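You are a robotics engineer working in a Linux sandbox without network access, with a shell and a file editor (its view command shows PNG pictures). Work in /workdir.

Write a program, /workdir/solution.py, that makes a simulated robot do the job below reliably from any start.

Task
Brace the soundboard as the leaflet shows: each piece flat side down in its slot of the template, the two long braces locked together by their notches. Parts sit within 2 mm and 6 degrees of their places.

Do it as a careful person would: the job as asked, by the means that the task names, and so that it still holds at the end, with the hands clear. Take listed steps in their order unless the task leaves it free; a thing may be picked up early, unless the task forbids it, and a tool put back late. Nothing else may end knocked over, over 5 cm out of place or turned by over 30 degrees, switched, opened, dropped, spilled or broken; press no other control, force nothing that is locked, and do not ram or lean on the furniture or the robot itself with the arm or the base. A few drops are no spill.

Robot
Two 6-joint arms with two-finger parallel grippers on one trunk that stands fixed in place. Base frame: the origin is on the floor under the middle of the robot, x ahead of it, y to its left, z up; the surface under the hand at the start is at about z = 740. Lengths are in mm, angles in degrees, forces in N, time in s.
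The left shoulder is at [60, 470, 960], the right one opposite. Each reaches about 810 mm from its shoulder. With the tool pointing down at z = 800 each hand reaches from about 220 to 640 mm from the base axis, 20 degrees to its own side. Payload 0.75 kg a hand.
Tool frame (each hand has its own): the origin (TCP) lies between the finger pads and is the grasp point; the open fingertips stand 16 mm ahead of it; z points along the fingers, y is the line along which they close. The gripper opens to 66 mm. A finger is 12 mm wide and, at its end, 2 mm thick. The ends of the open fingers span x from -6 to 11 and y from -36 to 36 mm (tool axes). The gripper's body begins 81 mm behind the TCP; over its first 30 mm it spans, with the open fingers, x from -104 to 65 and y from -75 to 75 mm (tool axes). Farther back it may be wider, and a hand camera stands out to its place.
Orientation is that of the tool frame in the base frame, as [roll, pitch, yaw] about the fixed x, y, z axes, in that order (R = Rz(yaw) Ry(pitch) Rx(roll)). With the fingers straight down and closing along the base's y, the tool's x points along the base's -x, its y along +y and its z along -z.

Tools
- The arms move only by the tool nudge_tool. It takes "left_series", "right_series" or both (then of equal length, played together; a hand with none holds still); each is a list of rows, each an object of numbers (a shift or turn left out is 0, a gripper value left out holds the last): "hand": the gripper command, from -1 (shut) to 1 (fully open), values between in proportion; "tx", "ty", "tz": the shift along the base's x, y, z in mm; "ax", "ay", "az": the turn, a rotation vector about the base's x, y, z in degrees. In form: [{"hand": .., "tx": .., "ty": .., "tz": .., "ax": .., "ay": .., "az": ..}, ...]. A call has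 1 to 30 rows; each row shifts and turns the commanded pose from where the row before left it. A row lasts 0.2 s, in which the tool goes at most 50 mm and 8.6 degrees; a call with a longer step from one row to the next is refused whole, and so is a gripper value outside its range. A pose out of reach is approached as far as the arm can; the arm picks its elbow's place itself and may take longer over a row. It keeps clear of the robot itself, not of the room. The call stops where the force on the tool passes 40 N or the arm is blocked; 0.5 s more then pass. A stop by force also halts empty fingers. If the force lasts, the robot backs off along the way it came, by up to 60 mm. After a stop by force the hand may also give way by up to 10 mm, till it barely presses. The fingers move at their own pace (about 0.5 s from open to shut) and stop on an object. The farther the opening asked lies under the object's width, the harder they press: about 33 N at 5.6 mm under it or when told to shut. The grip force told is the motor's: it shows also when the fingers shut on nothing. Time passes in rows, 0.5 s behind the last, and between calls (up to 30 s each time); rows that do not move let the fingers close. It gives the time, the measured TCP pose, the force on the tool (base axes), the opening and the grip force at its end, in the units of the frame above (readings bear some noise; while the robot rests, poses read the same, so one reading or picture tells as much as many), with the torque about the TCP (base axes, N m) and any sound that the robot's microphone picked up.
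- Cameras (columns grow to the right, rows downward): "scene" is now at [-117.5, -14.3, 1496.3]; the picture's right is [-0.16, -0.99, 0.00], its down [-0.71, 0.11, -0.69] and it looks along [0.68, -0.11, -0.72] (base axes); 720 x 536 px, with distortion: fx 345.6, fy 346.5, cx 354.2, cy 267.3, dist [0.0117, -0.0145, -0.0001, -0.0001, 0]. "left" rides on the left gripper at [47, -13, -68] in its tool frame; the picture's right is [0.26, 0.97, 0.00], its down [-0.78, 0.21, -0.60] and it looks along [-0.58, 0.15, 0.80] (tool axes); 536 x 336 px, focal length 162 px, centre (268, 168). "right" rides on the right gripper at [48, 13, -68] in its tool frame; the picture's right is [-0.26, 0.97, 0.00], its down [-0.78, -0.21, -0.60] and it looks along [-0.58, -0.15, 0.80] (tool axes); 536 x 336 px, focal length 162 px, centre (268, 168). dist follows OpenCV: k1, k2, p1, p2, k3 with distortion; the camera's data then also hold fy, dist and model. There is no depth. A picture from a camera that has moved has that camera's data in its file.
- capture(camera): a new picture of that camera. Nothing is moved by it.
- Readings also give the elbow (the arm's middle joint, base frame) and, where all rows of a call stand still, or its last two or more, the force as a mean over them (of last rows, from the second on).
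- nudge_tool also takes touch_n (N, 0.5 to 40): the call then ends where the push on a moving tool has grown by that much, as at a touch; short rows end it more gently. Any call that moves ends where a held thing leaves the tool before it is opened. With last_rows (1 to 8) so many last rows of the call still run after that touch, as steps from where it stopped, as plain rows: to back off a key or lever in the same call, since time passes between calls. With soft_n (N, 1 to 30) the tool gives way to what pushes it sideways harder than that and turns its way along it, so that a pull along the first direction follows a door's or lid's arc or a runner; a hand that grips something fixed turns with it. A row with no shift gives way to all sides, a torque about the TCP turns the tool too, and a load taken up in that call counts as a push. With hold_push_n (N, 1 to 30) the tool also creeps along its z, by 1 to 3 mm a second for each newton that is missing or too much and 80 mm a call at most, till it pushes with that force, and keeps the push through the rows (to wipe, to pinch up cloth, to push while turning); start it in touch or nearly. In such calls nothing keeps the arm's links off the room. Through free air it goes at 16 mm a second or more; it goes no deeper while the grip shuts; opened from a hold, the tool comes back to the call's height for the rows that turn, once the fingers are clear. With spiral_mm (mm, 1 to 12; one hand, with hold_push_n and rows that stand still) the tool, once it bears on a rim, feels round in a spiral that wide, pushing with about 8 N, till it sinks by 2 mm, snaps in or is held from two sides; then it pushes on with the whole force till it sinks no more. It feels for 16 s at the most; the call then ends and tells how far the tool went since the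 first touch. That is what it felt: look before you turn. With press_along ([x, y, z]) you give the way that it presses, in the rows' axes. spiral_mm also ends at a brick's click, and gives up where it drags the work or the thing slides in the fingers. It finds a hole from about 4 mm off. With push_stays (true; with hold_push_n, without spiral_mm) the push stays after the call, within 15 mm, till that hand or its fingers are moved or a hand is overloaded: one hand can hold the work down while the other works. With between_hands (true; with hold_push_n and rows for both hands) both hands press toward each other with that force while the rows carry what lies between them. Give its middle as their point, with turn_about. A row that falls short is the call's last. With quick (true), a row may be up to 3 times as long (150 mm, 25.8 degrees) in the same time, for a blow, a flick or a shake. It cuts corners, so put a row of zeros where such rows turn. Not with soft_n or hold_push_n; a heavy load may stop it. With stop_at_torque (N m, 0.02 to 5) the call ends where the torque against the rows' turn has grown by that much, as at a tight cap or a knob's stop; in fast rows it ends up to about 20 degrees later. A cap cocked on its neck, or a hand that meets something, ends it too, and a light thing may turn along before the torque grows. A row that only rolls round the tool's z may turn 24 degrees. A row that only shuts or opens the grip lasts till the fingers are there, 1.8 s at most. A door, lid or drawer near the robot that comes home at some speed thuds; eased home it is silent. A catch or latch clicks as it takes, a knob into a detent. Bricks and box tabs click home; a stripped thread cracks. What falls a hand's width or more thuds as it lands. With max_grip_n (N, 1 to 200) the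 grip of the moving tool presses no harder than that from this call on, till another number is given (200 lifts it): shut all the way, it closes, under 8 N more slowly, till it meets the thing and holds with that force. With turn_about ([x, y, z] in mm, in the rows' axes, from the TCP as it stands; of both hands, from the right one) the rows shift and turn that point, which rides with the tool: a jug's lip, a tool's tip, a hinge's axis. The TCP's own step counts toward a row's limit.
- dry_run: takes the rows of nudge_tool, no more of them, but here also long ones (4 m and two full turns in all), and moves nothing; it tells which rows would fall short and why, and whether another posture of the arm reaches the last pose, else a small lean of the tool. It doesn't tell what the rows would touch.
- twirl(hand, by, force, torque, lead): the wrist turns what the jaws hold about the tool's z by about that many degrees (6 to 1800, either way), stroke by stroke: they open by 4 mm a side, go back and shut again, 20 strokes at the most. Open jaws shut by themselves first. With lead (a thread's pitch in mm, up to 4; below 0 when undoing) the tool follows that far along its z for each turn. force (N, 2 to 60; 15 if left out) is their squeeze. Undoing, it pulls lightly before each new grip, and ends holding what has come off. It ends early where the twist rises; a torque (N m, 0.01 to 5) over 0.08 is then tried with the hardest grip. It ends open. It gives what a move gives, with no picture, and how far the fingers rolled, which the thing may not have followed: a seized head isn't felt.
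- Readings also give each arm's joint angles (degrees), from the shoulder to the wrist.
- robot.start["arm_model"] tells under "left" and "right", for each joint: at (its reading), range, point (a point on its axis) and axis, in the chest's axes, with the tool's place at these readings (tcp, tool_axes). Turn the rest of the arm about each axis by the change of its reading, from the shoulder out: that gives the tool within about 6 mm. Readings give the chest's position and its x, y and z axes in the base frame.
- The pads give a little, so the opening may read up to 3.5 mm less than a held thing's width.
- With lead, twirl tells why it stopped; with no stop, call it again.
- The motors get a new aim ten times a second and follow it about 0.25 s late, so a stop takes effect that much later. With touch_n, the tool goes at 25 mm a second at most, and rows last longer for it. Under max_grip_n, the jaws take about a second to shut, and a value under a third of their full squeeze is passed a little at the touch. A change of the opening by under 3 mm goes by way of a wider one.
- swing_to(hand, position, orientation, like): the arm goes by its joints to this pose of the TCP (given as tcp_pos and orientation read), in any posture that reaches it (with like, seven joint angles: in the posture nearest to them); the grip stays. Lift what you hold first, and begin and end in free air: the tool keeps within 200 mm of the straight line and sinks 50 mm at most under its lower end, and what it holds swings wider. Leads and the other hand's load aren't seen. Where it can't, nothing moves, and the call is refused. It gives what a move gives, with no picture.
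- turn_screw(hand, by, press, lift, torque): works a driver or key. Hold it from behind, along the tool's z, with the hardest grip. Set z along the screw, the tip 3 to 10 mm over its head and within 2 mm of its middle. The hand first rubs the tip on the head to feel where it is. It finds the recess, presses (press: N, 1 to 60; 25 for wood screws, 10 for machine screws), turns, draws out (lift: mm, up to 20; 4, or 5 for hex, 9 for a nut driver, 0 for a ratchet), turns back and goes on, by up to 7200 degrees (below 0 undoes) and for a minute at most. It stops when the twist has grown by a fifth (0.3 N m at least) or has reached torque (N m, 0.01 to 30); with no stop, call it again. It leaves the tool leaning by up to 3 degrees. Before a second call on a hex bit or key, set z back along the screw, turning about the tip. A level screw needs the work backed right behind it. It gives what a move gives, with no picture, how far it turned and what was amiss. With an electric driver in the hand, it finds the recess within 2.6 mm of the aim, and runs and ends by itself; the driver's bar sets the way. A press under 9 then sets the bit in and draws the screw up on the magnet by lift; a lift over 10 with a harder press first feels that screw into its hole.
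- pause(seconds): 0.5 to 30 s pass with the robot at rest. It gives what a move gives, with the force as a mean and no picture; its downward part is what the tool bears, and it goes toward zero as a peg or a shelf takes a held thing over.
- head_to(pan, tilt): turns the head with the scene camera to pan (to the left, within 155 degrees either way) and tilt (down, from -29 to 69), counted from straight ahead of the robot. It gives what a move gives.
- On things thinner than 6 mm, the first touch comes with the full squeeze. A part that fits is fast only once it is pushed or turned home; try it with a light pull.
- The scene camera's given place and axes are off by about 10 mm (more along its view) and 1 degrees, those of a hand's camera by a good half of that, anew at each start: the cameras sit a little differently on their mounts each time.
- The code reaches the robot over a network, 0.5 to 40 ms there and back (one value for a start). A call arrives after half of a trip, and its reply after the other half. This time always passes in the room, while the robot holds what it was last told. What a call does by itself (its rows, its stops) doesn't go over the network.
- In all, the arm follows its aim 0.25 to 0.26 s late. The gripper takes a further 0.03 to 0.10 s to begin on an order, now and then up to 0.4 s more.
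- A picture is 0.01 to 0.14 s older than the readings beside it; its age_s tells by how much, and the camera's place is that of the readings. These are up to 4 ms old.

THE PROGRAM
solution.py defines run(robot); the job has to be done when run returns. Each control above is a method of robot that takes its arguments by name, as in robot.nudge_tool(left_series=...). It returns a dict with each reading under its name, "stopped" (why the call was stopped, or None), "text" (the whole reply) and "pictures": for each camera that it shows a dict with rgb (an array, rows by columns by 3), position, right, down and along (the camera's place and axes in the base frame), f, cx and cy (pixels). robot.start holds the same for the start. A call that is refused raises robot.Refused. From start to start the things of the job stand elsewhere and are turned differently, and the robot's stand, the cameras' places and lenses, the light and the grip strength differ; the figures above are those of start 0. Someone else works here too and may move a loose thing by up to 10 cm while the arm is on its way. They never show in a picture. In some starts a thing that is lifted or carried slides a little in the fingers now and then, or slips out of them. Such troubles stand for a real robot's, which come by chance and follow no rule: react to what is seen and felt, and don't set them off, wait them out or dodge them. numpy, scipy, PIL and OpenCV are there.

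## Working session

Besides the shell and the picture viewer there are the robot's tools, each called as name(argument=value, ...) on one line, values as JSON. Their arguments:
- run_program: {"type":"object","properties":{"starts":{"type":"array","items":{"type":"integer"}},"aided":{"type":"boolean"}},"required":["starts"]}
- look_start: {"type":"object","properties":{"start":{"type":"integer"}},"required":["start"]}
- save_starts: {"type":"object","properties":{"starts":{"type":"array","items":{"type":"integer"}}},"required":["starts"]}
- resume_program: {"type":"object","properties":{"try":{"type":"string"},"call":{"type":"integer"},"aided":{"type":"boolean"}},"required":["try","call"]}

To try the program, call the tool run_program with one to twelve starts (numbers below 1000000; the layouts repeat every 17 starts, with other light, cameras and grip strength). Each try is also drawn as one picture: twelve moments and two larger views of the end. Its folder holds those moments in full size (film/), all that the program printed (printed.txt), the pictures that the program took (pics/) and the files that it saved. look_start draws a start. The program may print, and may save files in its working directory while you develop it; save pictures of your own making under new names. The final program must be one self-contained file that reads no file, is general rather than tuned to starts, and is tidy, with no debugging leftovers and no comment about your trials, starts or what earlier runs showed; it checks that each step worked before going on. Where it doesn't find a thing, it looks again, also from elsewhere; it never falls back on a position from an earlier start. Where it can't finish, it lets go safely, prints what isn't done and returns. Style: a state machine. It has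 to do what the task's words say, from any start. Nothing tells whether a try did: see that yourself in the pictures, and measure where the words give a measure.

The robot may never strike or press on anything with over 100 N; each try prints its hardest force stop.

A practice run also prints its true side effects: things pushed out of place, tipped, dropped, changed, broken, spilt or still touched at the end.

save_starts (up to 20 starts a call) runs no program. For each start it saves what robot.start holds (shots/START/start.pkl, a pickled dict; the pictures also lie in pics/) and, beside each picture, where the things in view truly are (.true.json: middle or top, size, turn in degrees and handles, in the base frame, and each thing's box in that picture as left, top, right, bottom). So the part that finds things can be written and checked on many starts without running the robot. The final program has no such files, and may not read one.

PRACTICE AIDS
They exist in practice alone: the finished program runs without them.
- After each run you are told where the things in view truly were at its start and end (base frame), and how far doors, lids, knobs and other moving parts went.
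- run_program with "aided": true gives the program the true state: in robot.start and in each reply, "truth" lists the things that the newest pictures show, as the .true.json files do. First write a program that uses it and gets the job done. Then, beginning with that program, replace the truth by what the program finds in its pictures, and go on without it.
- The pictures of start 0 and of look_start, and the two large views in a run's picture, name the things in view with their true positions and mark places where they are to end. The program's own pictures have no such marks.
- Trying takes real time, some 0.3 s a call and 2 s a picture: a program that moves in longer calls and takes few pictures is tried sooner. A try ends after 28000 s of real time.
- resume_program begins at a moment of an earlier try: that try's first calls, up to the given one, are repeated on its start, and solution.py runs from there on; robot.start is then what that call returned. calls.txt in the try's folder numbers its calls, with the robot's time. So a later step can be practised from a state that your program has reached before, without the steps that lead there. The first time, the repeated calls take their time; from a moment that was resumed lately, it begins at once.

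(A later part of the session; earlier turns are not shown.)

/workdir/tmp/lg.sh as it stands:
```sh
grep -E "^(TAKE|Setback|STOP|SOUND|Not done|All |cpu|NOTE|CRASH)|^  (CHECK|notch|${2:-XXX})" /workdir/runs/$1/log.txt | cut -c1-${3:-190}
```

run_program(starts=[0,1,2,5,6,7,8,10,11,12,14,15])

```text
start 0: the program ran to its end; ended at 1045 s after 445 calls; force stops 0; side effects: none; picture: runs/015_start0/film.png
truly, at the start (base frame, mm): notched long brace middle [539.0, 185.0, 748.0], turned -7.0 degrees; lapped long brace middle [576.0, 250.0, 748.0], turned 177.0 degrees; thick cross bar middle [444.0, -362.0, 748.0], turned -4.0 degrees; long tone bar middle [509.0, 359.0, 746.0], turned -13.0 degrees; short tone bar middle [390.0, 303.0, 746.0], turned 2.0 degrees; finger brace middle [667.0, -399.0, 745.0], turned 130.0 degrees; finger brace middle [588.0, -372.0, 745.0], turned -75.0 degrees; finger brace middle [525.0, -488.0, 745.0], turned -170.0 degrees; finger brace middle [630.0, -508.0, 745.0], turned 44.0 degrees; bridge plate middle [452.0, -444.0, 748.0], turned -99.0 degrees; flat neck brace middle [381.0, -496.0, 757.0], turned -16.0 degrees; ribbed rest middle [390.0, -466.0, 747.0], turned -106.0 degrees
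truly, at the end (base frame, mm): notched long brace middle [481.0, -96.0, 763.0], turned -45.0 degrees; lapped long brace middle [519.0, -96.0, 763.0], turned -135.0 degrees; thick cross bar middle [501.0, -243.0, 763.0], turned 0.0 degrees; long tone bar middle [487.0, 18.0, 761.0], turned -16.0 degrees; short tone bar middle [516.0, 62.0, 761.0], turned -16.0 degrees; finger brace middle [447.0, -209.0, 760.0], turned 90.0 degrees; finger brace middle [559.0, -104.0, 760.0], turned 135.0 degrees; finger brace middle [440.0, -104.0, 760.0], turned -135.0 degrees; finger brace middle [553.0, -208.0, 760.0], turned 90.0 degrees; bridge plate middle [500.0, -40.0, 757.0], turned -180.0 degrees; flat neck brace middle [500.0, -272.0, 758.0], turned 0.0 degrees; ribbed rest middle [390.0, -466.0, 747.0], turned -106.0 degrees; silver pickup middle [378.0, 718.0, 751.0], turned -90.0 degrees
All pieces are in their slots.
cpu 109 wall 1300

start 1: the program ran to its end; ended at 932 s after 396 calls; force stops 0; side effects: sb finger2 is still touched; picture: runs/015_start1/film.png
truly, at the start (base frame, mm): notched long brace middle [426.0, 123.0, 748.0], turned 3.0 degrees; lapped long brace middle [513.0, 164.0, 748.0], turned 3.0 degrees; thick cross bar middle [390.0, -621.0, 748.0], turned 141.0 degrees; long tone bar middle [534.0, 330.0, 746.0], turned 49.0 degrees; short tone bar middle [345.0, 337.0, 746.0], turned -63.0 degrees; finger brace middle [529.0, -512.0, 745.0], turned -72.0 degrees; finger brace middle [592.0, -438.0, 745.0], turned 4.0 degrees; finger brace middle [749.0, -422.0, 745.0], turned -34.0 degrees; finger brace middle [611.0, -544.0, 745.0], turned 158.0 degrees; bridge plate middle [322.0, -411.0, 756.0], turned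 -23.0 degrees; flat neck brace middle [329.0, -482.0, 757.0], turned 2.0 degrees; ribbed rest middle [328.0, -451.0, 747.0], turned -88.0 degrees
truly, at the end (base frame, mm): notched long brace middle [431.0, -147.0, 763.0], turned -45.0 degrees; lapped long brace middle [468.0, -147.0, 763.0], turned -135.0 degrees; thick cross bar middle [390.0, -621.0, 748.0], turned 141.0 degrees; long tone bar middle [438.0, -32.0, 761.0], turned -16.0 degrees; short tone bar middle [467.0, 12.0, 761.0], turned -16.0 degrees; finger brace middle [391.0, -155.0, 760.0], turned 45.0 degrees; finger brace middle [503.0, -259.0, 760.0], turned 90.0 degrees; finger brace middle [752.0, -421.0, 790.0], turned -20.0 degrees; finger brace middle [508.0, -154.0, 760.0], turned 135.0 degrees; bridge plate middle [450.0, -90.0, 757.0], turned 0.0 degrees; flat neck brace middle [329.0, -482.0, 757.0], turned 2.0 degrees; leaflet middle [789.0, -106.0, 873.0], turned -88.0 degrees; silver pickup middle [328.0, 668.0, 751.0], turned -90.0 degrees; wide pickup ring middle [440.0, 668.0, 743.0], turned -90.0 degrees; slim white pickup middle [328.0, 740.0, 751.0], turned -90.0 degrees; ribbed rest middle [328.0, -451.0, 747.0], turned -88.0 degrees
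Not done: near upper finger brace, flat neck brace, thick cross bar
cpu 117 wall 1249

start 2: the program ran to its end; ended at 1083 s after 461 calls; force stops 0; side effects: none; picture: runs/015_start2/film.png
truly, at the start (base frame, mm): notched long brace middle [490.0, 172.0, 748.0], turned 2.0 degrees; lapped long brace middle [486.0, 221.0, 748.0], turned 5.0 degrees; thick cross bar middle [420.0, -615.0, 748.0], turned 164.0 degrees; long tone bar middle [495.0, 273.0, 746.0], turned 2.0 degrees; short tone bar middle [419.0, 396.0, 746.0], turned 91.0 degrees; finger brace middle [509.0, -369.0, 745.0], turned -10.0 degrees; finger brace middle [519.0, -423.0, 745.0], turned -106.0 degrees; finger brace middle [771.0, -408.0, 745.0], turned -67.0 degrees; finger brace middle [629.0, -470.0, 745.0], turned 146.0 degrees; bridge plate middle [438.0, -409.0, 748.0], turned -81.0 degrees; flat neck brace middle [412.0, -504.0, 757.0], turned 24.0 degrees; ribbed rest middle [399.0, -476.0, 747.0], turned -66.0 degrees
truly, at the end (base frame, mm): notched long brace middle [481.0, -96.0, 763.0], turned -45.0 degrees; lapped long brace middle [519.0, -96.0, 763.0], turned -135.0 degrees; thick cross bar middle [420.0, -615.0, 748.0], turned 164.0 degrees; long tone bar middle [486.0, 19.0, 761.0], turned -16.0 degrees; short tone bar middle [516.0, 63.0, 761.0], turned -16.0 degrees; finger brace middle [441.0, -104.0, 760.0], turned 45.0 degrees; finger brace middle [552.0, -208.0, 760.0], turned -90.0 degrees; finger brace middle [771.0, -408.0, 745.0], turned -67.0 degrees; finger brace middle [558.0, -104.0, 760.0], turned 135.0 degrees; bridge plate middle [500.0, -40.0, 757.0], turned 180.0 degrees; flat neck brace middle [412.0, -504.0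, 757.0], turned 24.0 degrees; ribbed rest middle [399.0, -476.0, 747.0], turned -66.0 degrees; silver pickup middle [378.0, 718.0, 751.0], turned -90.0 degrees; wide pickup ring middle [490.0, 718.0, 743.0], turned -90.0 degrees
Not done: near upper finger brace, flat neck brace, thick cross bar
cpu 105 wall 1427

start 5: the program ran to its end; ended at 2456 s after 757 calls; force stops 0; side effects: none; picture: runs/015_start5/film.png
truly, at the start (base frame, mm): notched long brace middle [538.0, 194.0, 748.0], turned -4.0 degrees; lapped long brace middle [490.0, 228.0, 748.0], turned 0.0 degrees; thick cross bar middle [392.0, -363.0, 748.0], turned -173.0 degrees; long tone bar middle [532.0, 262.0, 746.0], turned -4.0 degrees; short tone bar middle [699.0, 346.0, 746.0], turned -76.0 degrees; finger brace middle [703.0, -408.0, 745.0], turned 131.0 degrees; finger brace middle [574.0, -389.0, 745.0], turned 18.0 degrees; finger brace middle [614.0, -463.0, 745.0], turned -41.0 degrees; finger brace middle [608.0, -508.0, 745.0], turned -159.0 degrees; bridge plate middle [403.0, -433.0, 756.0], turned 155.0 degrees; flat neck brace middle [423.0, -498.0, 757.0], turned 8.0 degrees; ribbed rest middle [419.0, -468.0, 747.0], turned -82.0 degrees
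truly, at the end (base frame, mm): notched long brace middle [503.0, -102.0, 762.0], turned -44.0 degrees; lapped long brace middle [528.0, -100.0, 773.0], turned -135.0 degrees; thick cross bar middle [392.0, -363.0, 748.0], turned -173.0 degrees; long tone bar middle [532.0, 262.0, 746.0], turned -4.0 degrees; short tone bar middle [699.0, 346.0, 746.0], turned -76.0 degrees; finger brace middle [703.0, -408.0, 745.0], turned 131.0 degrees; finger brace middle [574.0, -389.0, 745.0], turned 18.0 degrees; finger brace middle [614.0, -463.0, 745.0], turned -41.0 degrees; finger brace middle [608.0, -508.0, 745.0], turned -159.0 degrees; bridge plate middle [501.0, -40.0, 757.0], turned 180.0 degrees; flat neck brace middle [423.0, -498.0, 757.0], turned 8.0 degrees; ribbed rest middle [419.0, -468.0, 747.0], turned -82.0 degrees; silver pickup middle [378.0, 718.0, 751.0], turned -90.0 degrees; slim white pickup middle [378.0, 790.0, 751.0], turned -90.0 degrees; wide pickup ring middle [490.0, 718.0, 743.0], turned -90.0 degrees
Not done: lapped long brace, long tone bar, short tone bar, far lower finger brace, near lower finger brace, far upper finger brace, near upper finger brace, flat neck brace, thick cross bar
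cpu 239 wall 2570

start 6: the program ran to its end; ended at 902 s after 301 calls; force stops 0; side effects: none; picture: runs/015_start6/film.png
truly, at the start (base frame, mm): notched long brace middle [523.0, 285.0, 748.0], turned 1.0 degrees; lapped long brace middle [524.0, 330.0, 748.0], turned 0.0 degrees; thick cross bar middle [382.0, -467.0, 748.0], turned 87.0 degrees; long tone bar middle [520.0, 372.0, 746.0], turned 1.0 degrees; short tone bar middle [542.0, 450.0, 746.0], turned -51.0 degrees; finger brace middle [689.0, -294.0, 745.0], turned 125.0 degrees; finger brace middle [569.0, -278.0, 745.0], turned -14.0 degrees; finger brace middle [624.0, -366.0, 745.0], turned 164.0 degrees; finger brace middle [628.0, -489.0, 745.0], turned 74.0 degrees; bridge plate middle [537.0, -356.0, 752.0], turned 36.0 degrees; flat neck brace middle [492.0, -434.0, 757.0], turned 9.0 degrees; ribbed rest middle [487.0, -404.0, 747.0], turned -81.0 degrees
truly, at the end (base frame, mm): notched long brace middle [523.0, 285.0, 748.0], turned 1.0 degrees; lapped long brace middle [524.0, 330.0, 748.0], turned 0.0 degrees; thick cross bar middle [382.0, -467.0, 748.0], turned 87.0 degrees; long tone bar middle [520.0, 372.0, 746.0], turned 1.0 degrees; short tone bar middle [542.0, 450.0, 746.0], turned -51.0 degrees; finger brace middle [689.0, -294.0, 745.0], turned 125.0 degrees; finger brace middle [569.0, -278.0, 745.0], turned -14.0 degrees; finger brace middle [624.0, -366.0, 745.0], turned 164.0 degrees; finger brace middle [628.0, -489.0, 745.0], turned 74.0 degrees; bridge plate middle [550.0, 80.0, 760.0], turned 0.0 degrees; flat neck brace middle [491.0, -433.0, 757.0], turned 9.0 degrees; ribbed rest middle [486.0, -403.0, 747.0], turned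 -81.0 degrees
Not done: bridge plate, notched long brace, lapped long brace, long tone bar, short tone bar, far lower finger brace, near lower finger brace, far upper finger brace, near upper finger brace, flat neck brace, thick cross bar
cpu 121 wall 1072

start 7: the program ran to its end; ended at 820 s after 340 calls; force stops 0; side effects: sb finger0 is still touched; picture: runs/015_start7/film.png
truly, at the start (base frame, mm): notched long brace middle [473.0, 201.0, 748.0], turned -1.0 degrees; lapped long brace middle [440.0, 228.0, 748.0], turned 0.0 degrees; thick cross bar middle [391.0, -399.0, 748.0], turned -29.0 degrees; long tone bar middle [442.0, 266.0, 746.0], turned 6.0 degrees; short tone bar middle [394.0, 322.0, 746.0], turned -12.0 degrees; finger brace middle [542.0, -357.0, 745.0], turned -25.0 degrees; finger brace middle [574.0, -433.0, 745.0], turned 17.0 degrees; finger brace middle [480.0, -518.0, 745.0], turned 175.0 degrees; finger brace middle [376.0, -599.0, 745.0], turned -158.0 degrees; bridge plate middle [320.0, -417.0, 753.0], turned -104.0 degrees; flat neck brace middle [335.0, -502.0, 757.0], turned -29.0 degrees; ribbed rest middle [350.0, -475.0, 747.0], turned -119.0 degrees
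truly, at the end (base frame, mm): notched long brace middle [431.0, -97.0, 763.0], turned -45.0 degrees; lapped long brace middle [468.0, -97.0, 763.0], turned -135.0 degrees; thick cross bar middle [391.0, -399.0, 748.0], turned -29.0 degrees; long tone bar middle [436.0, 19.0, 761.0], turned -16.0 degrees; short tone bar middle [467.0, 62.0, 761.0], turned -16.0 degrees; finger brace middle [508.0, -105.0, 812.0], turned 133.0 degrees; finger brace middle [480.0, -518.0, 745.0], turned 175.0 degrees; bridge plate middle [450.0, -40.0, 757.0], turned 180.0 degrees; flat neck brace middle [335.0, -503.0, 757.0], turned -29.0 degrees; leaflet middle [758.0, -161.0, 873.0], turned -94.0 degrees; ribbed rest middle [351.0, -476.0, 747.0], turned -119.0 degrees
Not done: far lower finger brace, near lower finger brace, far upper finger brace, near upper finger brace, flat neck brace, thick cross bar
cpu 76 wall 1131

start 8: the program ran to its end; ended at 715 s after 329 calls; force stops 0; side effects: none; picture: runs/015_start8/film.png
truly, at the start (base frame, mm): notched long brace middle [619.0, 263.0, 748.0], turned 173.0 degrees; lapped long brace middle [588.0, 314.0, 748.0], turned -2.0 degrees; thick cross bar middle [511.0, -251.0, 748.0], turned 2.0 degrees; long tone bar middle [470.0, 473.0, 746.0], turned -1.0 degrees; short tone bar middle [672.0, 417.0, 746.0], turned -142.0 degrees; finger brace middle [687.0, -253.0, 745.0], turned 26.0 degrees; finger brace middle [611.0, -297.0, 745.0], turned 2.0 degrees; finger brace middle [759.0, -315.0, 745.0], turned 32.0 degrees; finger brace middle [566.0, -482.0, 745.0], turned 136.0 degrees; bridge plate middle [608.0, -382.0, 742.0], turned 105.0 degrees; flat neck brace middle [457.0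, -377.0, 757.0], turned 4.0 degrees; ribbed rest middle [455.0, -346.0, 747.0], turned -86.0 degrees
truly, at the end (base frame, mm): notched long brace middle [531.0, 4.0, 763.0], turned -45.0 degrees; lapped long brace middle [568.0, 4.0, 763.0], turned -135.0 degrees; thick cross bar middle [511.0, -251.0, 748.0], turned 2.0 degrees; long tone bar middle [538.0, 118.0, 761.0], turned -16.0 degrees; short tone bar middle [672.0, 417.0, 746.0], turned -142.0 degrees; finger brace middle [687.0, -253.0, 745.0], turned 26.0 degrees; finger brace middle [611.0, -297.0, 745.0], turned 2.0 degrees; finger brace middle [759.0, -315.0, 745.0], turned 32.0 degrees; bridge plate middle [551.0, 60.0, 757.0], turned 0.0 degrees; flat neck brace middle [457.0, -377.0, 757.0], turned 4.0 degrees; leaflet middle [857.0, -12.0, 873.0], turned -86.0 degrees; ribbed rest middle [455.0, -346.0, 747.0], turned -86.0 degrees
Not done: short tone bar, far lower finger brace, near lower finger brace, far upper finger brace, near upper finger brace, flat neck brace, thick cross bar
cpu 68 wall 936

start 10: the program ran to its end; ended at 985 s after 273 calls; force stops 0; side effects: none; picture: runs/015_start10/film.png
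truly, at the start (base frame, mm): notched long brace middle [491.0, 174.0, 748.0], turned 2.0 degrees; lapped long brace middle [527.0, 231.0, 748.0], turned 3.0 degrees; thick cross bar middle [563.0, -606.0, 748.0], turned -4.0 degrees; long tone bar middle [466.0, 269.0, 746.0], turned 0.0 degrees; short tone bar middle [522.0, 344.0, 746.0], turned -155.0 degrees; finger brace middle [654.0, -378.0, 745.0], turned -149.0 degrees; finger brace middle [546.0, -447.0, 745.0], turned -35.0 degrees; finger brace middle [541.0, -386.0, 745.0], turned -47.0 degrees; finger brace middle [615.0, -538.0, 745.0], turned 49.0 degrees; bridge plate middle [409.0, -372.0, 753.0], turned -35.0 degrees; flat neck brace middle [401.0, -460.0, 757.0], turned -30.0 degrees; ribbed rest middle [417.0, -433.0, 747.0], turned -120.0 degrees
truly, at the end (base frame, mm): notched long brace middle [491.0, 174.0, 748.0], turned 2.0 degrees; lapped long brace middle [527.0, 231.0, 748.0], turned 3.0 degrees; thick cross bar middle [563.0, -606.0, 748.0], turned -4.0 degrees; long tone bar middle [466.0, 269.0, 746.0], turned 0.0 degrees; short tone bar middle [522.0, 344.0, 746.0], turned -155.0 degrees; finger brace middle [654.0, -378.0, 745.0], turned -149.0 degrees; finger brace middle [546.0, -447.0, 745.0], turned -35.0 degrees; finger brace middle [541.0, -386.0, 745.0], turned -47.0 degrees; finger brace middle [615.0, -538.0, 745.0], turned 49.0 degrees; bridge plate middle [409.0, -372.0, 753.0], turned -35.0 degrees; flat neck brace middle [401.0, -460.0, 757.0], turned -30.0 degrees; ribbed rest middle [417.0, -433.0, 747.0], turned -120.0 degrees; silver pickup middle [378.0, 718.0, 751.0], turned -90.0 degrees
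Not done: bridge plate, notched long brace, lapped long brace, long tone bar, short tone bar, far lower finger brace, near lower finger brace, far upper finger brace, near upper finger brace, flat neck brace, thick cross bar
cpu 233 wall 1272

start 11: the program ran to its end; ended at 1374 s after 629 calls; force stops 0; side effects: none; picture: runs/015_start11/film.png
truly, at the start (base frame, mm): notched long brace middle [530.0, 184.0, 748.0], turned -3.0 degrees; lapped long brace middle [546.0, 223.0, 748.0], turned 3.0 degrees; thick cross bar middle [517.0, -380.0, 748.0], turned 6.0 degrees; long tone bar middle [556.0, 261.0, 746.0], turned 1.0 degrees; short tone bar middle [541.0, 383.0, 746.0], turned 45.0 degrees; finger brace middle [686.0, -389.0, 745.0], turned -2.0 degrees; finger brace middle [628.0, -426.0, 745.0], turned 169.0 degrees; finger brace middle [735.0, -463.0, 745.0], turned 45.0 degrees; finger brace middle [653.0, -581.0, 745.0], turned 12.0 degrees; bridge plate middle [551.0, -452.0, 748.0], turned -89.0 degrees; flat neck brace middle [477.0, -519.0, 757.0], turned -8.0 degrees; ribbed rest middle [481.0, -488.0, 747.0], turned -98.0 degrees
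truly, at the end (base frame, mm): notched long brace middle [531.0, -96.0, 763.0], turned -45.0 degrees; lapped long brace middle [568.0, -97.0, 763.0], turned -135.0 degrees; thick cross bar middle [517.0, -380.0, 748.0], turned 6.0 degrees; long tone bar middle [537.0, 18.0, 761.0], turned -16.0 degrees; short tone bar middle [567.0, 62.0, 761.0], turned -16.0 degrees; finger brace middle [686.0, -389.0, 745.0], turned -2.0 degrees; finger brace middle [610.0, -103.0, 761.0], turned 134.0 degrees; finger brace middle [735.0, -463.0, 745.0], turned 45.0 degrees; finger brace middle [361.0, 3.0, 745.0], turned -90.0 degrees; bridge plate middle [550.0, -40.0, 757.0], turned 180.0 degrees; flat neck brace middle [477.0, -519.0, 757.0], turned -8.0 degrees; ribbed rest middle [481.0, -488.0, 747.0], turned -98.0 degrees; silver pickup middle [428.0, 718.0, 751.0], turned -90.0 degrees
Not done: far lower finger brace, near lower finger brace, far upper finger brace, near upper finger brace, flat neck brace, thick cross bar
cpu 132 wall 1724

start 12: the program ran to its end; ended at 1133 s after 339 calls; force stops 0; side effects: none; picture: runs/015_start12/film.png
truly, at the start (base frame, mm): notched long brace middle [504.0, 269.0, 748.0], turned -1.0 degrees; lapped long brace middle [507.0, 321.0, 748.0], turned -3.0 degrees; thick cross bar middle [380.0, -392.0, 748.0], turned -90.0 degrees; long tone bar middle [649.0, 541.0, 746.0], turned 8.0 degrees; short tone bar middle [533.0, 444.0, 746.0], turned 53.0 degrees; finger brace middle [722.0, -285.0, 745.0], turned 121.0 degrees; finger brace middle [664.0, -326.0, 745.0], turned 78.0 degrees; finger brace middle [742.0, -443.0, 745.0], turned -156.0 degrees; finger brace middle [541.0,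 -459.0, 745.0], turned 30.0 degrees; bridge plate middle [543.0, -315.0, 752.0], turned 41.0 degrees; flat neck brace middle [494.0, -378.0, 757.0], turned 2.0 degrees; ribbed rest middle [493.0, -347.0, 747.0], turned -88.0 degrees
truly, at the end (base frame, mm): notched long brace middle [504.0, 269.0, 748.0], turned -1.0 degrees; lapped long brace middle [507.0, 321.0, 748.0], turned -3.0 degrees; thick cross bar middle [380.0, -392.0, 748.0], turned -90.0 degrees; long tone bar middle [649.0, 541.0, 746.0], turned 8.0 degrees; short tone bar middle [533.0, 444.0, 746.0], turned 53.0 degrees; finger brace middle [722.0, -285.0, 745.0], turned 121.0 degrees; finger brace middle [664.0, -326.0, 745.0], turned 78.0 degrees; finger brace middle [742.0, -443.0, 745.0], turned -156.0 degrees; finger brace middle [541.0, -459.0, 745.0], turned 30.0 degrees; bridge plate middle [532.0, 24.0, 760.0], turned 27.0 degrees; flat neck brace middle [494.0, -378.0, 757.0], turned 2.0 degrees; ribbed rest middle [493.0, -347.0, 747.0], turned -88.0 degrees
Not done: bridge plate, notched long brace, lapped long brace, long tone bar, short tone bar, far lower finger brace, near lower finger brace, far upper finger brace, near upper finger brace, flat neck brace, thick cross bar
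cpu 130 wall 1235

start 14: the program ran to its end; ended at 957 s after 363 calls; force stops 0; side effects: none; picture: runs/015_start14/film.png
truly, at the start (base frame, mm): notched long brace middle [549.0, 242.0, 748.0], turned 4.0 degrees; lapped long brace middle [549.0, 280.0, 748.0], turned -1.0 degrees; thick cross bar middle [469.0, -321.0, 748.0], turned 1.0 degrees; long tone bar middle [538.0, 335.0, 746.0], turned 2.0 degrees; short tone bar middle [548.0, 454.0, 746.0], turned 38.0 degrees; finger brace middle [699.0, -312.0, 745.0], turned 45.0 degrees; finger brace middle [617.0, -340.0, 745.0], turned -8.0 degrees; finger brace middle [677.0, -377.0, 745.0], turned -163.0 degrees; finger brace middle [584.0, -381.0, 745.0], turned 31.0 degrees; bridge plate middle [518.0, -369.0, 753.0], turned 93.0 degrees; flat neck brace middle [471.0, -438.0, 757.0], turned 1.0 degrees; ribbed rest middle [471.0, -407.0, 747.0], turned -89.0 degrees
truly, at the end (base frame, mm): notched long brace middle [531.0, -46.0, 763.0], turned -45.0 degrees; lapped long brace middle [569.0, -46.0, 763.0], turned -135.0 degrees; thick cross bar middle [469.0, -321.0, 748.0], turned 1.0 degrees; long tone bar middle [537.0, 68.0, 761.0], turned -16.0 degrees; short tone bar middle [566.0, 112.0, 761.0], turned -16.0 degrees; finger brace middle [699.0, -312.0, 745.0], turned 45.0 degrees; finger brace middle [617.0, -340.0, 745.0], turned -8.0 degrees; finger brace middle [677.0, -377.0, 745.0], turned -163.0 degrees; finger brace middle [584.0, -381.0, 745.0], turned 31.0 degrees; bridge plate middle [550.0, 10.0, 757.0], turned 0.0 degrees; flat neck brace middle [469.0, -439.0, 757.0], turned 1.0 degrees; ribbed rest middle [468.0, -408.0, 747.0],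 turned -89.0 degrees
Not done: far lower finger brace, near lower finger brace, far upper finger brace, near upper finger brace, flat neck brace, thick cross bar
cpu 143 wall 1265

start 15: the program ran to its end; ended at 2945 s after 844 calls; force stops 0; side effects: none; picture: runs/015_start15/film.png
truly, at the start (base frame, mm): notched long brace middle [603.0, 242.0, 748.0], turned -2.0 degrees; lapped long brace middle [506.0, 292.0, 748.0], turned 1.0 degrees; thick cross bar middle [465.0, -311.0, 748.0], turned 0.0 degrees; long tone bar middle [597.0, 320.0, 746.0], turned -2.0 degrees; short tone bar middle [545.0, 468.0, 746.0], turned 165.0 degrees; finger brace middle [685.0, -379.0, 745.0], turned -107.0 degrees; finger brace middle [622.0, -425.0, 745.0], turned -73.0 degrees; finger brace middle [607.0, -502.0, 745.0], turned 13.0 degrees; bridge plate middle [563.0, -363.0, 742.0], turned 104.0 degrees; flat neck brace middle [482.0, -427.0, 757.0], turned 8.0 degrees; ribbed rest middle [478.0, -397.0, 747.0], turned -82.0 degrees
truly, at the end (base frame, mm): notched long brace middle [603.0, 242.0, 748.0], turned -2.0 degrees; lapped long brace middle [506.0, 292.0, 748.0], turned 1.0 degrees; thick cross bar middle [465.0, -311.0, 748.0], turned 0.0 degrees; long tone bar middle [597.0, 320.0, 746.0], turned -2.0 degrees; short tone bar middle [545.0, 468.0, 746.0], turned 165.0 degrees; finger brace middle [685.0, -379.0, 745.0], turned -107.0 degrees; finger brace middle [679.0, -331.0, 745.0], turned -2.0 degrees; finger brace middle [622.0, -425.0, 745.0], turned -73.0 degrees; finger brace middle [607.0, -502.0, 745.0], turned 13.0 degrees; bridge plate middle [520.0, 43.0, 760.0], turned -109.0 degrees; flat neck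 brace middle [482.0, -428.0, 757.0], turned 8.0 degrees; ribbed rest middle [478.0, -397.0, 747.0], turned -82.0 degrees
Not done: bridge plate, notched long brace, lapped long brace, long tone bar, short tone bar, far lower finger brace, near lower finger brace, far upper finger brace, near upper finger brace, flat neck brace, thick cross bar
cpu 373 wall 3049
```

```bash
cd /workdir; for s in 0 1 2 7; do echo == $s; bash tmp/lg.sh 015_start$s XXX 170 | sed 's/ cpu.*//' ; done
```

```text
== 0
TAKE bridge plate [ 453.5 -452.8  746.7] yaw 80 tilt 0 right along 20 heading 180 pitch 0 open 45 askew [0. 0. 0.] -> bridge plate lean 0 call 51 t 182.3
  CHECK bridge plate side 0.4 [-0.44 -0.43 -0.23 -0.22] blur 0.30 share 1.00 2 [-0.12 -0.19 -0.33 -0.01 -0.14  0.22]
  notch test [1.51 0.06]
TAKE notched long brace [547.  175.6 740.5] yaw -7 tilt 0 left along -40 heading 0 pitch 28 open 21 askew [0. 0. 0.] -> notched long brace lean 0 call 85 t 262.2
  CHECK notched long brace side 1.0 [-0.87 -0.84 -0.37 -0.33] blur 0.44 share 0.99 2 [ 1.01  0.54 -0.6  -0.27  0.1  -0.01]
TAKE lapped long brace [585.  240.8 740.4] yaw 177 tilt 0 left along 0 heading 180 pitch 0 open 21 askew [0. 0. 0.] -> [317.  38. 740.] lean 0 call 116 t 334.1
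TAKE lapped long brace [317.3  39.9 740.7] yaw -91 tilt 0 right along 0 heading 180 pitch 10 open 21 askew [0. 0. 0.] -> lapped long brace lean 0 call 141 t 391.8
  notch    [ 3.77 -0.11  6.11  7.87 -0.91 -0.08] F [-3.8 -8.3 10.1] open 6.8 call 163
  notch    [-0.51  0.48  4.61  7.97 -0.41 -0.04] F [-8.  -8.6  5.1] open 6.8 call 164
  CHECK lapped long brace side 0.6 [-0.73 -0.48 -0.3  -0.05] blur 0.53 share 0.96 2 [-0.25  0.07 -0.39  1.79  0.09  0.2 ]
TAKE long tone bar [518.8 350.2 740. ] yaw 166 tilt 0 left along 12 heading 180 pitch 10 open 21 askew [0. 0. 0.] -> long tone bar lean 0 call 180 t 470.2
  CHECK long tone bar side 0.8 [0.04 0.12 0.14 0.22] blur 0.58 share 1.00 2 [-0.12  0.75  0.13  0.58  0.03 -0.02]
TAKE short tone bar [399.2 294.9 739.9] yaw 1 tilt 0 left along 0 heading 0 pitch 10 open 21 askew [0. 0. 0.] -> short tone bar lean 0 call 211 t 532.0
  CHECK short tone bar side 1.0 [0.14 0.15 0.17 0.18] blur 1.12 share 1.00 2 [-1.   -0.47  0.16 -0.23 -0.   -0.14]
  CHECK short tone bar side 0.5 [-0.6  -0.55 -0.17 -0.12] blur 0.58 share 0.98 3 [-0.55  0.28 -0.36 -0.35  0.18  0.01]
TAKE finger brace [ 590.4 -382.7  740.3] yaw 104 tilt 0 right along 0 heading 0 pitch 10 open 20 askew [0. 0. 0.] -> far lower finger brace lean 8 call 244 t 600.7
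  CHECK finger brace side 0.3 [-0.38 -0.31 -0.29 -0.21] blur 0.67 share 1.00 2 [-0.35  0.06 -0.3  -0.59 -0.12  0.02]
TAKE finger brace [ 526.1 -498.   740.3] yaw 9 tilt 0 right along 0 heading 0 pitch 0 open 20 askew [0. 0. 0.] -> near lower finger brace lean 0 call 278 t 683.9
  CHECK finger brace side 0.4 [-0.8  -0.75 -0.63 -0.59] blur 1.48 share 1.00 2 [-0.4   0.36 -0.69  0.38  0.21 -0.04]
  CHECK finger brace side 0.4 [-0.57 -0.57 -0.54 -0.54] blur 0.75 share 1.00 3 [-0.41  0.31 -0.56 -0.01  0.04  0.03]
TAKE finger brace [ 630.8 -519.8  740.2] yaw 44 tilt 0 right along 0 heading 0 pitch 10 open 20 askew [0. 0. 0.] -> far upper finger brace lean 0 call 310 t 746.2
  CHECK finger brace side 0.7 [-0.32 -0.19 -0.04  0.09] blur 1.55 share 1.00 2 [ 0.67  0.44 -0.11 -1.1   0.37 -0.1 ]
  CHECK finger brace side 0.7 [-0.11 -0.09 -0.04 -0.02] blur 0.26 share 1.00 3 [ 0.66  0.54 -0.07 -0.57  0.03 -0.05]
TAKE finger brace [ 669.8 -410.1  740.1] yaw 129 tilt 0 right along 0 heading 0 pitch -24 open 40 askew [ 18.   0. -41.] -> near upper finger brace lean 0 call 341 t 814.
  CHECK finger brace side 0.7 [-0.47 -0.42 -0.38 -0.33] blur 0.99 share 1.00 2 [-0.72  0.32 -0.4   0.46 -0.12  0.27]
  CHECK finger brace side 0.7 [-0.43 -0.4  -0.09 -0.06] blur 0.27 share 0.99 3 [-0.7   0.3  -0.24  0.21  0.44  0.21]
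TAKE flat neck brace [ 381.6 -503.6  754.2] yaw 163 tilt 0 right along 10 heading 180 pitch 0 open 31 askew [0. 0. 0.] -> flat neck brace lean 0 call 378 t 902.5
  CHECK flat neck brace side 0.4 [-0.83 -0.79  0.06  0.1 ] blur 0.72 share 1.00 2 [-0.4   0.27 -0.36  0.11  0.43 -0.13]
TAKE thick cross bar [ 445.6 -370.4  740.1] yaw 175 tilt 1 right along 0 heading 180 pitch 0 open 24 askew [0. 0. 0.] -> thick cross bar lean 0 call 405 t 956.8
  CHECK thick cross bar side 0.7 [-3.38 -3.36  0.16  0.17] blur 1.84 share 0.99 2 [-0.65 -0.38 -1.6   0.07  1.19  0.13]
  CHECK thick cross bar side 0.8 [-0.61 -0.59 -0.15 -0.13] blur 0.37 share 0.99 3 [-0.77 -0.52 -0.37  0.12  0.15 -0.15]
  CHECK lapped long brace side 0.6 [-0.28 -0.23  0.31  0.35] blur 0.38 share 0.95 6 [-0.55 -0.17  0.04  0.31  0.12 -0.04]
  CHECK notched long brace side 1.0 [-0.4  -0.38  0.5   0.52] blur 0.33 share 1.00 6 [-0.97 -0.03  0.06 -0.16 -0.18 -0.09]
  CHECK long tone bar side 0.3 [-0.17 -0.16 -0.15 -0.14] blur 0.50 share 1.00 6 [-0.28  0.   -0.16 -0.08  0.   -0.09]
  CHECK thick cross bar side 0.7 [-0.13 -0.04  0.03  0.13] blur 0.36 share 0.96 6 [-0.75 -0.61 -0.   -0.51  0.06  0.01]
  CHECK short tone bar side 1.0 [-0.26 -0.21  0.02  0.06] blur 0.46 share 1.00 6 [-1.02  0.53 -0.1   0.31 -0.11  0.  ]
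  CHECK flat neck brace side 0.5 [-0.27 -0.17  0.    0.1 ] blur 0.38 share 0.99 6 [-0.53  0.16 -0.08 -0.87  0.05 -0.11]
  CHECK finger brace side 0.6 [-0.21 -0.19 -0.16 -0.14] blur 0.34 share 0.98 6 [-0.55  0.37 -0.17 -0.2  -0.06 -0.2 ]
  CHECK finger brace side 0.8 [0.   0.04 0.05 0.09] blur 0.43 share 1.00 6 [ 0.75  0.49  0.05 -0.3   0.06  0.3 ]
  CHECK finger brace side 0.5 [-0.47 -0.39 -0.19 -0.1 ] blur 0.60 share 1.00 6 [-0.35  0.3  -0.29 -0.68 -0.37 -0.44]
  CHECK finger brace side 0.7 [-0.27 -0.2   0.05  0.11] blur 0.34 share 1.00 6 [-0.64  0.33 -0.08  0.55  0.41  0.26]
  CHECK bridge plate side 0.3 [-0.18 -0.12  0.14  0.2 ] blur 0.33 share 1.00 6 [-0.04  0.12  0.01 -0.1  -0.22  0.21]
All pieces are in their slots.
cpu 109 wall 1300
== 1
TAKE bridge plate [ 321.2 -411.1  753.7] yaw 157 tilt 0 right along -10 heading 180 pitch 0 open 45 askew [0. 0. 0.] -> bridge plate lean 0 call 48 t 178.0
  CHECK bridge plate side 0.3 [-0.56 -0.47 -0.07  0.02] blur 0.26 share 1.00 2 [ 0.22 -0.28 -0.27 -0.17  0.33 -0.08]
  notch test [0.03 1.34]
TAKE notched long brace [428.3 123.3 740.5] yaw 2 tilt 0 left along -40 heading 0 pitch 28 open 21 askew [0. 0. 0.] -> notched long brace lean 0 call 87 t 272.5
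  CHECK notched long brace side 0.8 [-1.27 -1.24 -0.21 -0.19] blur 0.53 share 1.00 2 [-0.31  0.38 -0.73  0.15  0.21  0.15]
TAKE lapped long brace [513.4 162.4 740.6] yaw 2 tilt 1 left along -20 heading 0 pitch 10 open 21 askew [0. 0. 0.] -> [262.  -5. 740.] lean 0 call 123 t 354.2
TAKE lapped long brace [264.1  -7.7 740.1] yaw -90 tilt 0 right along 0 heading 180 pitch 0 open 21 askew [0. 0. 0.] -> lapped long brace lean 0 call 146 t 407.1
  notch    [ 2.05 -1.    7.25  7.89 -0.33  0.17] F [ 1.1 -2.   8.9] open 6.7 call 161
  notch    [-1.16 -0.25  3.32  7.91 -0.06 -0.16] F [-3.7 -5.4  2.4] open 6.7 call 162
  CHECK lapped long brace side 1.2 [-1.04 -0.94 -0.01  0.1 ] blur 0.58 share 0.94 2 [ 1.22  0.57 -0.47  0.78  0.2   0.21]
TAKE long tone bar [537.  329.8 740.2] yaw 49 tilt 0 left along 0 heading 0 pitch 20 open 21 askew [0. 0. 0.] -> long tone bar lean 0 call 178 t 476.1
  CHECK long tone bar side 0.9 [-1.31 -1.26 -0.15 -0.1 ] blur 1.18 share 1.00 2 [ 0.88 -0.52 -0.71 -0.36 -0.34  0.05]
  CHECK long tone bar side 0.9 [-0.12 -0.06  0.54  0.59] blur 0.36 share 1.00 3 [-0.49 -0.72  0.24 -0.4  -0.19  0.09]
TAKE short tone bar [347.7 336.9 740.4] yaw 117 tilt 0 left along 0 heading 180 pitch 10 open 21 askew [0. 0. 0.] -> short tone bar lean 0 call 217 t 564.5
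  CHECK short tone bar side 0.9 [-0.52 -0.45 -0.17 -0.1 ] blur 1.20 share 0.99 2 [ 0.4   0.66 -0.31  0.49  0.14 -0.18]
  CHECK short tone bar side 0.3 [-0.51 -0.45 -0.28 -0.22] blur 0.72 share 0.98 3 [ 0.1   0.28 -0.36  0.44 -0.09 -0.03]
TAKE finger brace [ 608.6 -547.3  740. ] yaw 158 tilt 0 right along 0 heading 180 pitch 10 open 20 askew [0. 0. 0.] -> far lower finger brace lean 0 call 252 t 639.9
Setback: the finger brace didn't go in
  CHECK finger brace side 0.4 [-0.89 -0.74 -0.66 -0.51] blur 1.67 share 1.00 2 [ 0.34  0.14 -0.7  -1.25  0.3  -0.29]
  CHECK finger brace side 0.8 [-0.23 -0.15 -0.13 -0.05] blur 0.31 share 0.99 3 [ 0.76  0.2  -0.14 -0.86  0.11 -0.33]
TAKE finger brace [ 527.2 -514.5  740. ] yaw 107 tilt 0 right along 0 heading 180 pitch 0 open 20 askew [0. 0. 0.] -> near lower finger brace lean 0 call 300 t 743.5
  CHECK finger brace side 0.7 [-0.38 -0.31  0.69  0.76] blur 0.71 share 0.93 2 [ 0.69  0.17  0.19  0.57 -1.4  -0.2 ]
TAKE finger brace [ 590.9 -440.7  740. ] yaw 3 tilt 0 right along 0 heading 0 pitch 0 open 20 askew [0. 0. 0.] -> far upper finger brace lean 0 call 332 t 818.0
  CHECK finger brace side 0.4 [-0.85 -0.78 -0.52 -0.45] blur 1.58 share 0.98 2 [-0.39 -0.36 -0.65  0.62  0.43  0.2 ]
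  CHECK finger brace side 0.5 [-0.44 -0.43 -0.12 -0.12] blur 0.28 share 0.98 3 [-0.52 -0.4  -0.28  0.07  0.42  0.18]
Setback: the finger brace isn't where it should be
TAKE finger brace [ 747.4 -426.1  740.1] yaw 145 tilt 0 right along 0 heading 180 pitch 28 open 25 askew [-16.   1.  -9.] -> near upper finger brace lean 0 call 368 t 894
Setback: the right arm finds no way
Setback: the right arm finds no way
Setback: the right arm finds no way
Setback: the right arm finds no way
Setback: the right arm finds no way
Setback: the right arm finds no way
Setback: the right arm finds no way
Setback: the right arm finds no way
Setback: the right arm finds no way
Setback: the right arm finds no way
Setback: the right arm finds no way
Setback: the right arm finds no way
Setback: the right arm finds no way
Setback: the right arm finds no way
Setback: the right arm finds no way
Setback: the right arm finds no way
Setback: the right arm finds no way
Setback: the right arm finds no way
Setback: the right arm finds no way
Setback: the right arm finds no way
Not done: near upper finger brace, flat neck brace, thick cross bar
cpu 117 wall 1249
== 2
TAKE bridge plate [ 423.1 -406.2  745.8] yaw 99 tilt 0 right along 10 heading 0 pitch 10 open 45 askew [0. 0. 0.] -> bridge plate lean 0 call 49 t 177.7
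  CHECK bridge plate side 0.2 [-0.34 -0.33 -0.2  -0.19] blur 0.21 share 0.99 2 [-0.01 -0.01 -0.26  0.01 -0.1  -0.26]
  notch test [1.77 0.07]
TAKE notched long brace [473.6 176.5 740.2] yaw 2 tilt 0 left along -20 heading 0 pitch 28 open 21 askew [0. 0. 0.] -> notched long brace lean 0 call 83 t 264.2
Setback: the notched long brace didn't go in
  CHECK notched long brace side 1.0 [-0.79 -0.76  0.01  0.05] blur 0.45 share 0.99 2 [ 0.98  0.66 -0.37 -0.25  0.16  0.06]
TAKE lapped long brace [468.  225.7 740.1] yaw 5 tilt 0 left along 0 heading 0 pitch 0 open 21 askew [0. 0. 0.] -> [294.  48. 740.] lean 0 call 138 t 377.3
TAKE lapped long brace [293.8  49.2 740.9] yaw -90 tilt 0 right along 0 heading 180 pitch 10 open 21 askew [0. 0. 0.] -> lapped long brace lean 0 call 161 t 426.0
  notch    [ 2.78 -0.17  6.5   8.08 -0.55 -0.07] F [-1.8 -3.9  9.2] open 6.9 call 184
  notch    [-1.02  0.12  3.33  7.9  -0.43  0.25] F [-8.5 -7.4  2.3] open 6.9 call 185
  CHECK lapped long brace side 1.2 [-0.89 -0.64 -0.54 -0.29] blur 0.54 share 0.95 2 [-0.41  0.48 -0.59  2.51  0.06  0.27]
TAKE long tone bar [477.3 277.7 739.9] yaw 3 tilt 0 left along -12 heading 0 pitch 10 open 21 askew [0. 0. 0.] -> long tone bar lean 0 call 202 t 509.0
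  CHECK long tone bar side 0.7 [-0.23 -0.16  0.54  0.6 ] blur 0.56 share 1.00 2 [-0.73 -0.35  0.19 -0.47  0.22 -0.02]
TAKE short tone bar [397.7 400.  739.9] yaw 91 tilt 1 left along 0 heading 0 pitch 10 open 21 askew [0. 0. 0.] -> short tone bar lean 0 call 232 t 578.9
  CHECK short tone bar side 1.2 [-0.24 -0.23 -0.06 -0.04] blur 1.12 share 1.00 2 [-1.18  0.05 -0.14 -0.11 -0.07 -0.15]
  CHECK short tone bar side 0.9 [-0.8  -0.8  -0.34 -0.33] blur 0.61 share 0.98 3 [-0.9   0.64 -0.57  0.05  0.19  0.07]
TAKE finger brace [ 616.5 -465.2  740.1] yaw 146 tilt 0 right along 0 heading 180 pitch 10 open 20 askew [0. 0. 0.] -> far lower finger brace lean -8 call 265 t 649.0
  CHECK finger brace side 0.7 [-0.35 -0.34 -0.34 -0.33] blur 0.66 share 1.00 2 [ 0.66 -0.07 -0.34 -0.11  0.01 -0.14]
TAKE finger brace [ 494.4 -365.3  740. ] yaw 170 tilt 0 right along 0 heading 180 pitch 0 open 20 askew [0. 0. 0.] -> near lower finger brace lean 0 call 300 t 715.7
  CHECK finger brace side 0.4 [-0.79 -0.76 -0.32 -0.29] blur 1.53 share 0.98 2 [ 0.05 -0.31 -0.54  0.24 -0.61 -0.15]
  CHECK finger brace side 0.4 [-0.4  -0.39 -0.27 -0.25] blur 0.77 share 0.99 3 [ 0.07 -0.4  -0.33 -0.11 -0.18 -0.04]
  CHECK finger brace side 0.5 [-0.1  -0.07 -0.07 -0.04] blur 0.37 share 0.99 4 [ 0.24 -0.46 -0.07 -0.26  0.04 -0.06]
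TAKE finger brace [ 504.5 -419.7  739.7] yaw 74 tilt 0 right along 0 heading 0 pitch 10 open 20 askew [0. 0. 0.] -> far upper finger brace lean 0 call 333 t 790.1
  CHECK finger brace side 0.7 [-0.16 -0.1   0.21  0.27] blur 1.61 share 1.00 2 [ 0.66  0.58  0.06 -0.48  0.48  0.02]
  CHECK finger brace side 0.7 [-0.04 -0.01 -0.    0.03] blur 0.27 share 1.00 3 [ 0.69  0.61 -0.   -0.29  0.05  0.04]
Setback: no hand can bring the finger brace to its slot
Setback: no hand can bring the finger brace to its slot
Setback: no hand can bring the finger brace to its slot
Setback: no hand can bring the finger brace to its slot
Setback: no hand can bring the finger brace to its slot
Setback: no hand can bring the finger brace to its slot
Setback: no hand can bring the finger brace to its slot
Setback: no hand can bring the finger brace to its slot
Setback: no hand can bring the finger brace to its slot
Setback: no hand can bring the finger brace to its slot
Setback: no hand can bring the finger brace to its slot
Setback: no hand can bring the finger brace to its slot
Setback: no hand can bring the finger brace to its slot
Setback: no hand can bring the finger brace to its slot
Setback: no hand can bring the finger brace to its slot
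Setback: no hand can bring the finger brace to its slot
Setback: no hand can bring the finger brace to its slot
Not done: near upper finger brace, flat neck brace, thick cross bar
cpu 105 wall 1427
== 7
TAKE bridge plate [ 322.5 -424.1  751.1] yaw 75 tilt 19 right along 10 heading 0 pitch -12 open 45 askew [0. 0. 0.] -> bridge plate lean 0 call 49 t 175.6
  CHECK bridge plate side 0.2 [-0.62 -0.53  0.12  0.21] blur 0.27 share 1.00 2 [-0.01  0.18 -0.21 -0.16 -0.51  0.05]
  notch test [1.56 0.08]
TAKE notched long brace [481.9 192.9 740.8] yaw -2 tilt 0 left along -40 heading 0 pitch 20 open 21 askew [0. 0. 0.] -> notched long brace lean 0 call 77 t 246.1
  CHECK notched long brace side 0.3 [-0.82 -0.72 -0.3  -0.2 ] blur 0.49 share 0.99 2 [ 0.1  -0.14 -0.51 -0.7  -0.1   0.07]
TAKE lapped long brace [449.2 220.2 740.9] yaw -0 tilt 0 left along 0 heading 0 pitch 0 open 21 askew [0. 0. 0.] -> [267.  -2. 740.] lean 0 call 111 t 320.8
TAKE lapped long brace [267.3  -1.4 739.9] yaw -91 tilt 1 right along 0 heading 180 pitch 10 open 21 askew [0. 0. 0.] -> lapped long brace lean 0 call 136 t 377.6
  notch    [ 1.22 -0.39  2.07 -8.1  -0.35 -0.03] F [-4.3 -0.5  5.3] open 6.8 call 152
  CHECK lapped long brace side 0.9 [-1.23 -1.2   0.34  0.36] blur 0.50 share 0.97 2 [ 0.28 -0.39 -0.43  0.19  0.31  0.19]
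TAKE long tone bar [451.7 257.8 740.6] yaw 5 tilt 0 left along 0 heading 0 pitch 10 open 21 askew [0. 0. 0.] -> long tone bar lean 0 call 170 t 451.9
Setback: the long tone bar didn't go in
  CHECK long tone bar side 1.1 [-0.13 -0.07  0.24  0.31] blur 0.62 share 1.00 2 [-1.05  0.09  0.09 -0.47  0.11  0.18]
TAKE short tone bar [403.2 314.2 740.8] yaw 168 tilt 0 left along 0 heading 180 pitch 0 open 21 askew [0. 0. 0.] -> short tone bar lean 0 call 217 t 549.5
  CHECK short tone bar side 0.7 [0.07 0.11 0.5  0.54] blur 1.65 share 1.00 2 [-0.36  0.68  0.3   0.29  0.17  0.05]
  CHECK short tone bar side 0.9 [0.04 0.04 0.41 0.42] blur 0.86 share 0.99 3 [ 0.32 -0.68  0.23 -0.02  0.15  0.15]
  CHECK short tone bar side 0.9 [0.12 0.14 0.44 0.46] blur 0.74 share 1.00 4 [ 0.34 -0.74  0.29 -0.12  0.13  0.16]
TAKE finger brace [ 544.4 -366.4  740.2] yaw 154 tilt 1 right along 0 heading 0 pitch 0 open 20 askew [0. 0. 0.] -> far lower finger brace lean 0 call 251 t 627.9
Setback: the finger brace didn't go in
Setback: the finger brace didn't go in
Setback: the finger brace didn't go in
Setback: the finger brace didn't go in
Setback: the right arm finds no way
Setback: the right arm finds no way
Setback: the right arm finds no way
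Setback: the right arm finds no way
Setback: the right arm finds no way
Setback: the right arm finds no way
Setback: the right arm finds no way
Setback: the right arm finds no way
Setback: the right arm finds no way
Setback: the right arm finds no way
Setback: the right arm finds no way
Setback: the right arm finds no way
Setback: the right arm finds no way
Setback: the right arm finds no way
Setback: the right arm finds no way
Setback: the right arm finds no way
Setback: the right arm finds no way
Not done: far lower finger brace, near lower finger brace, far upper finger brace, near upper finger brace, flat neck brace, thick cross bar
cpu 76 wall 1131
```

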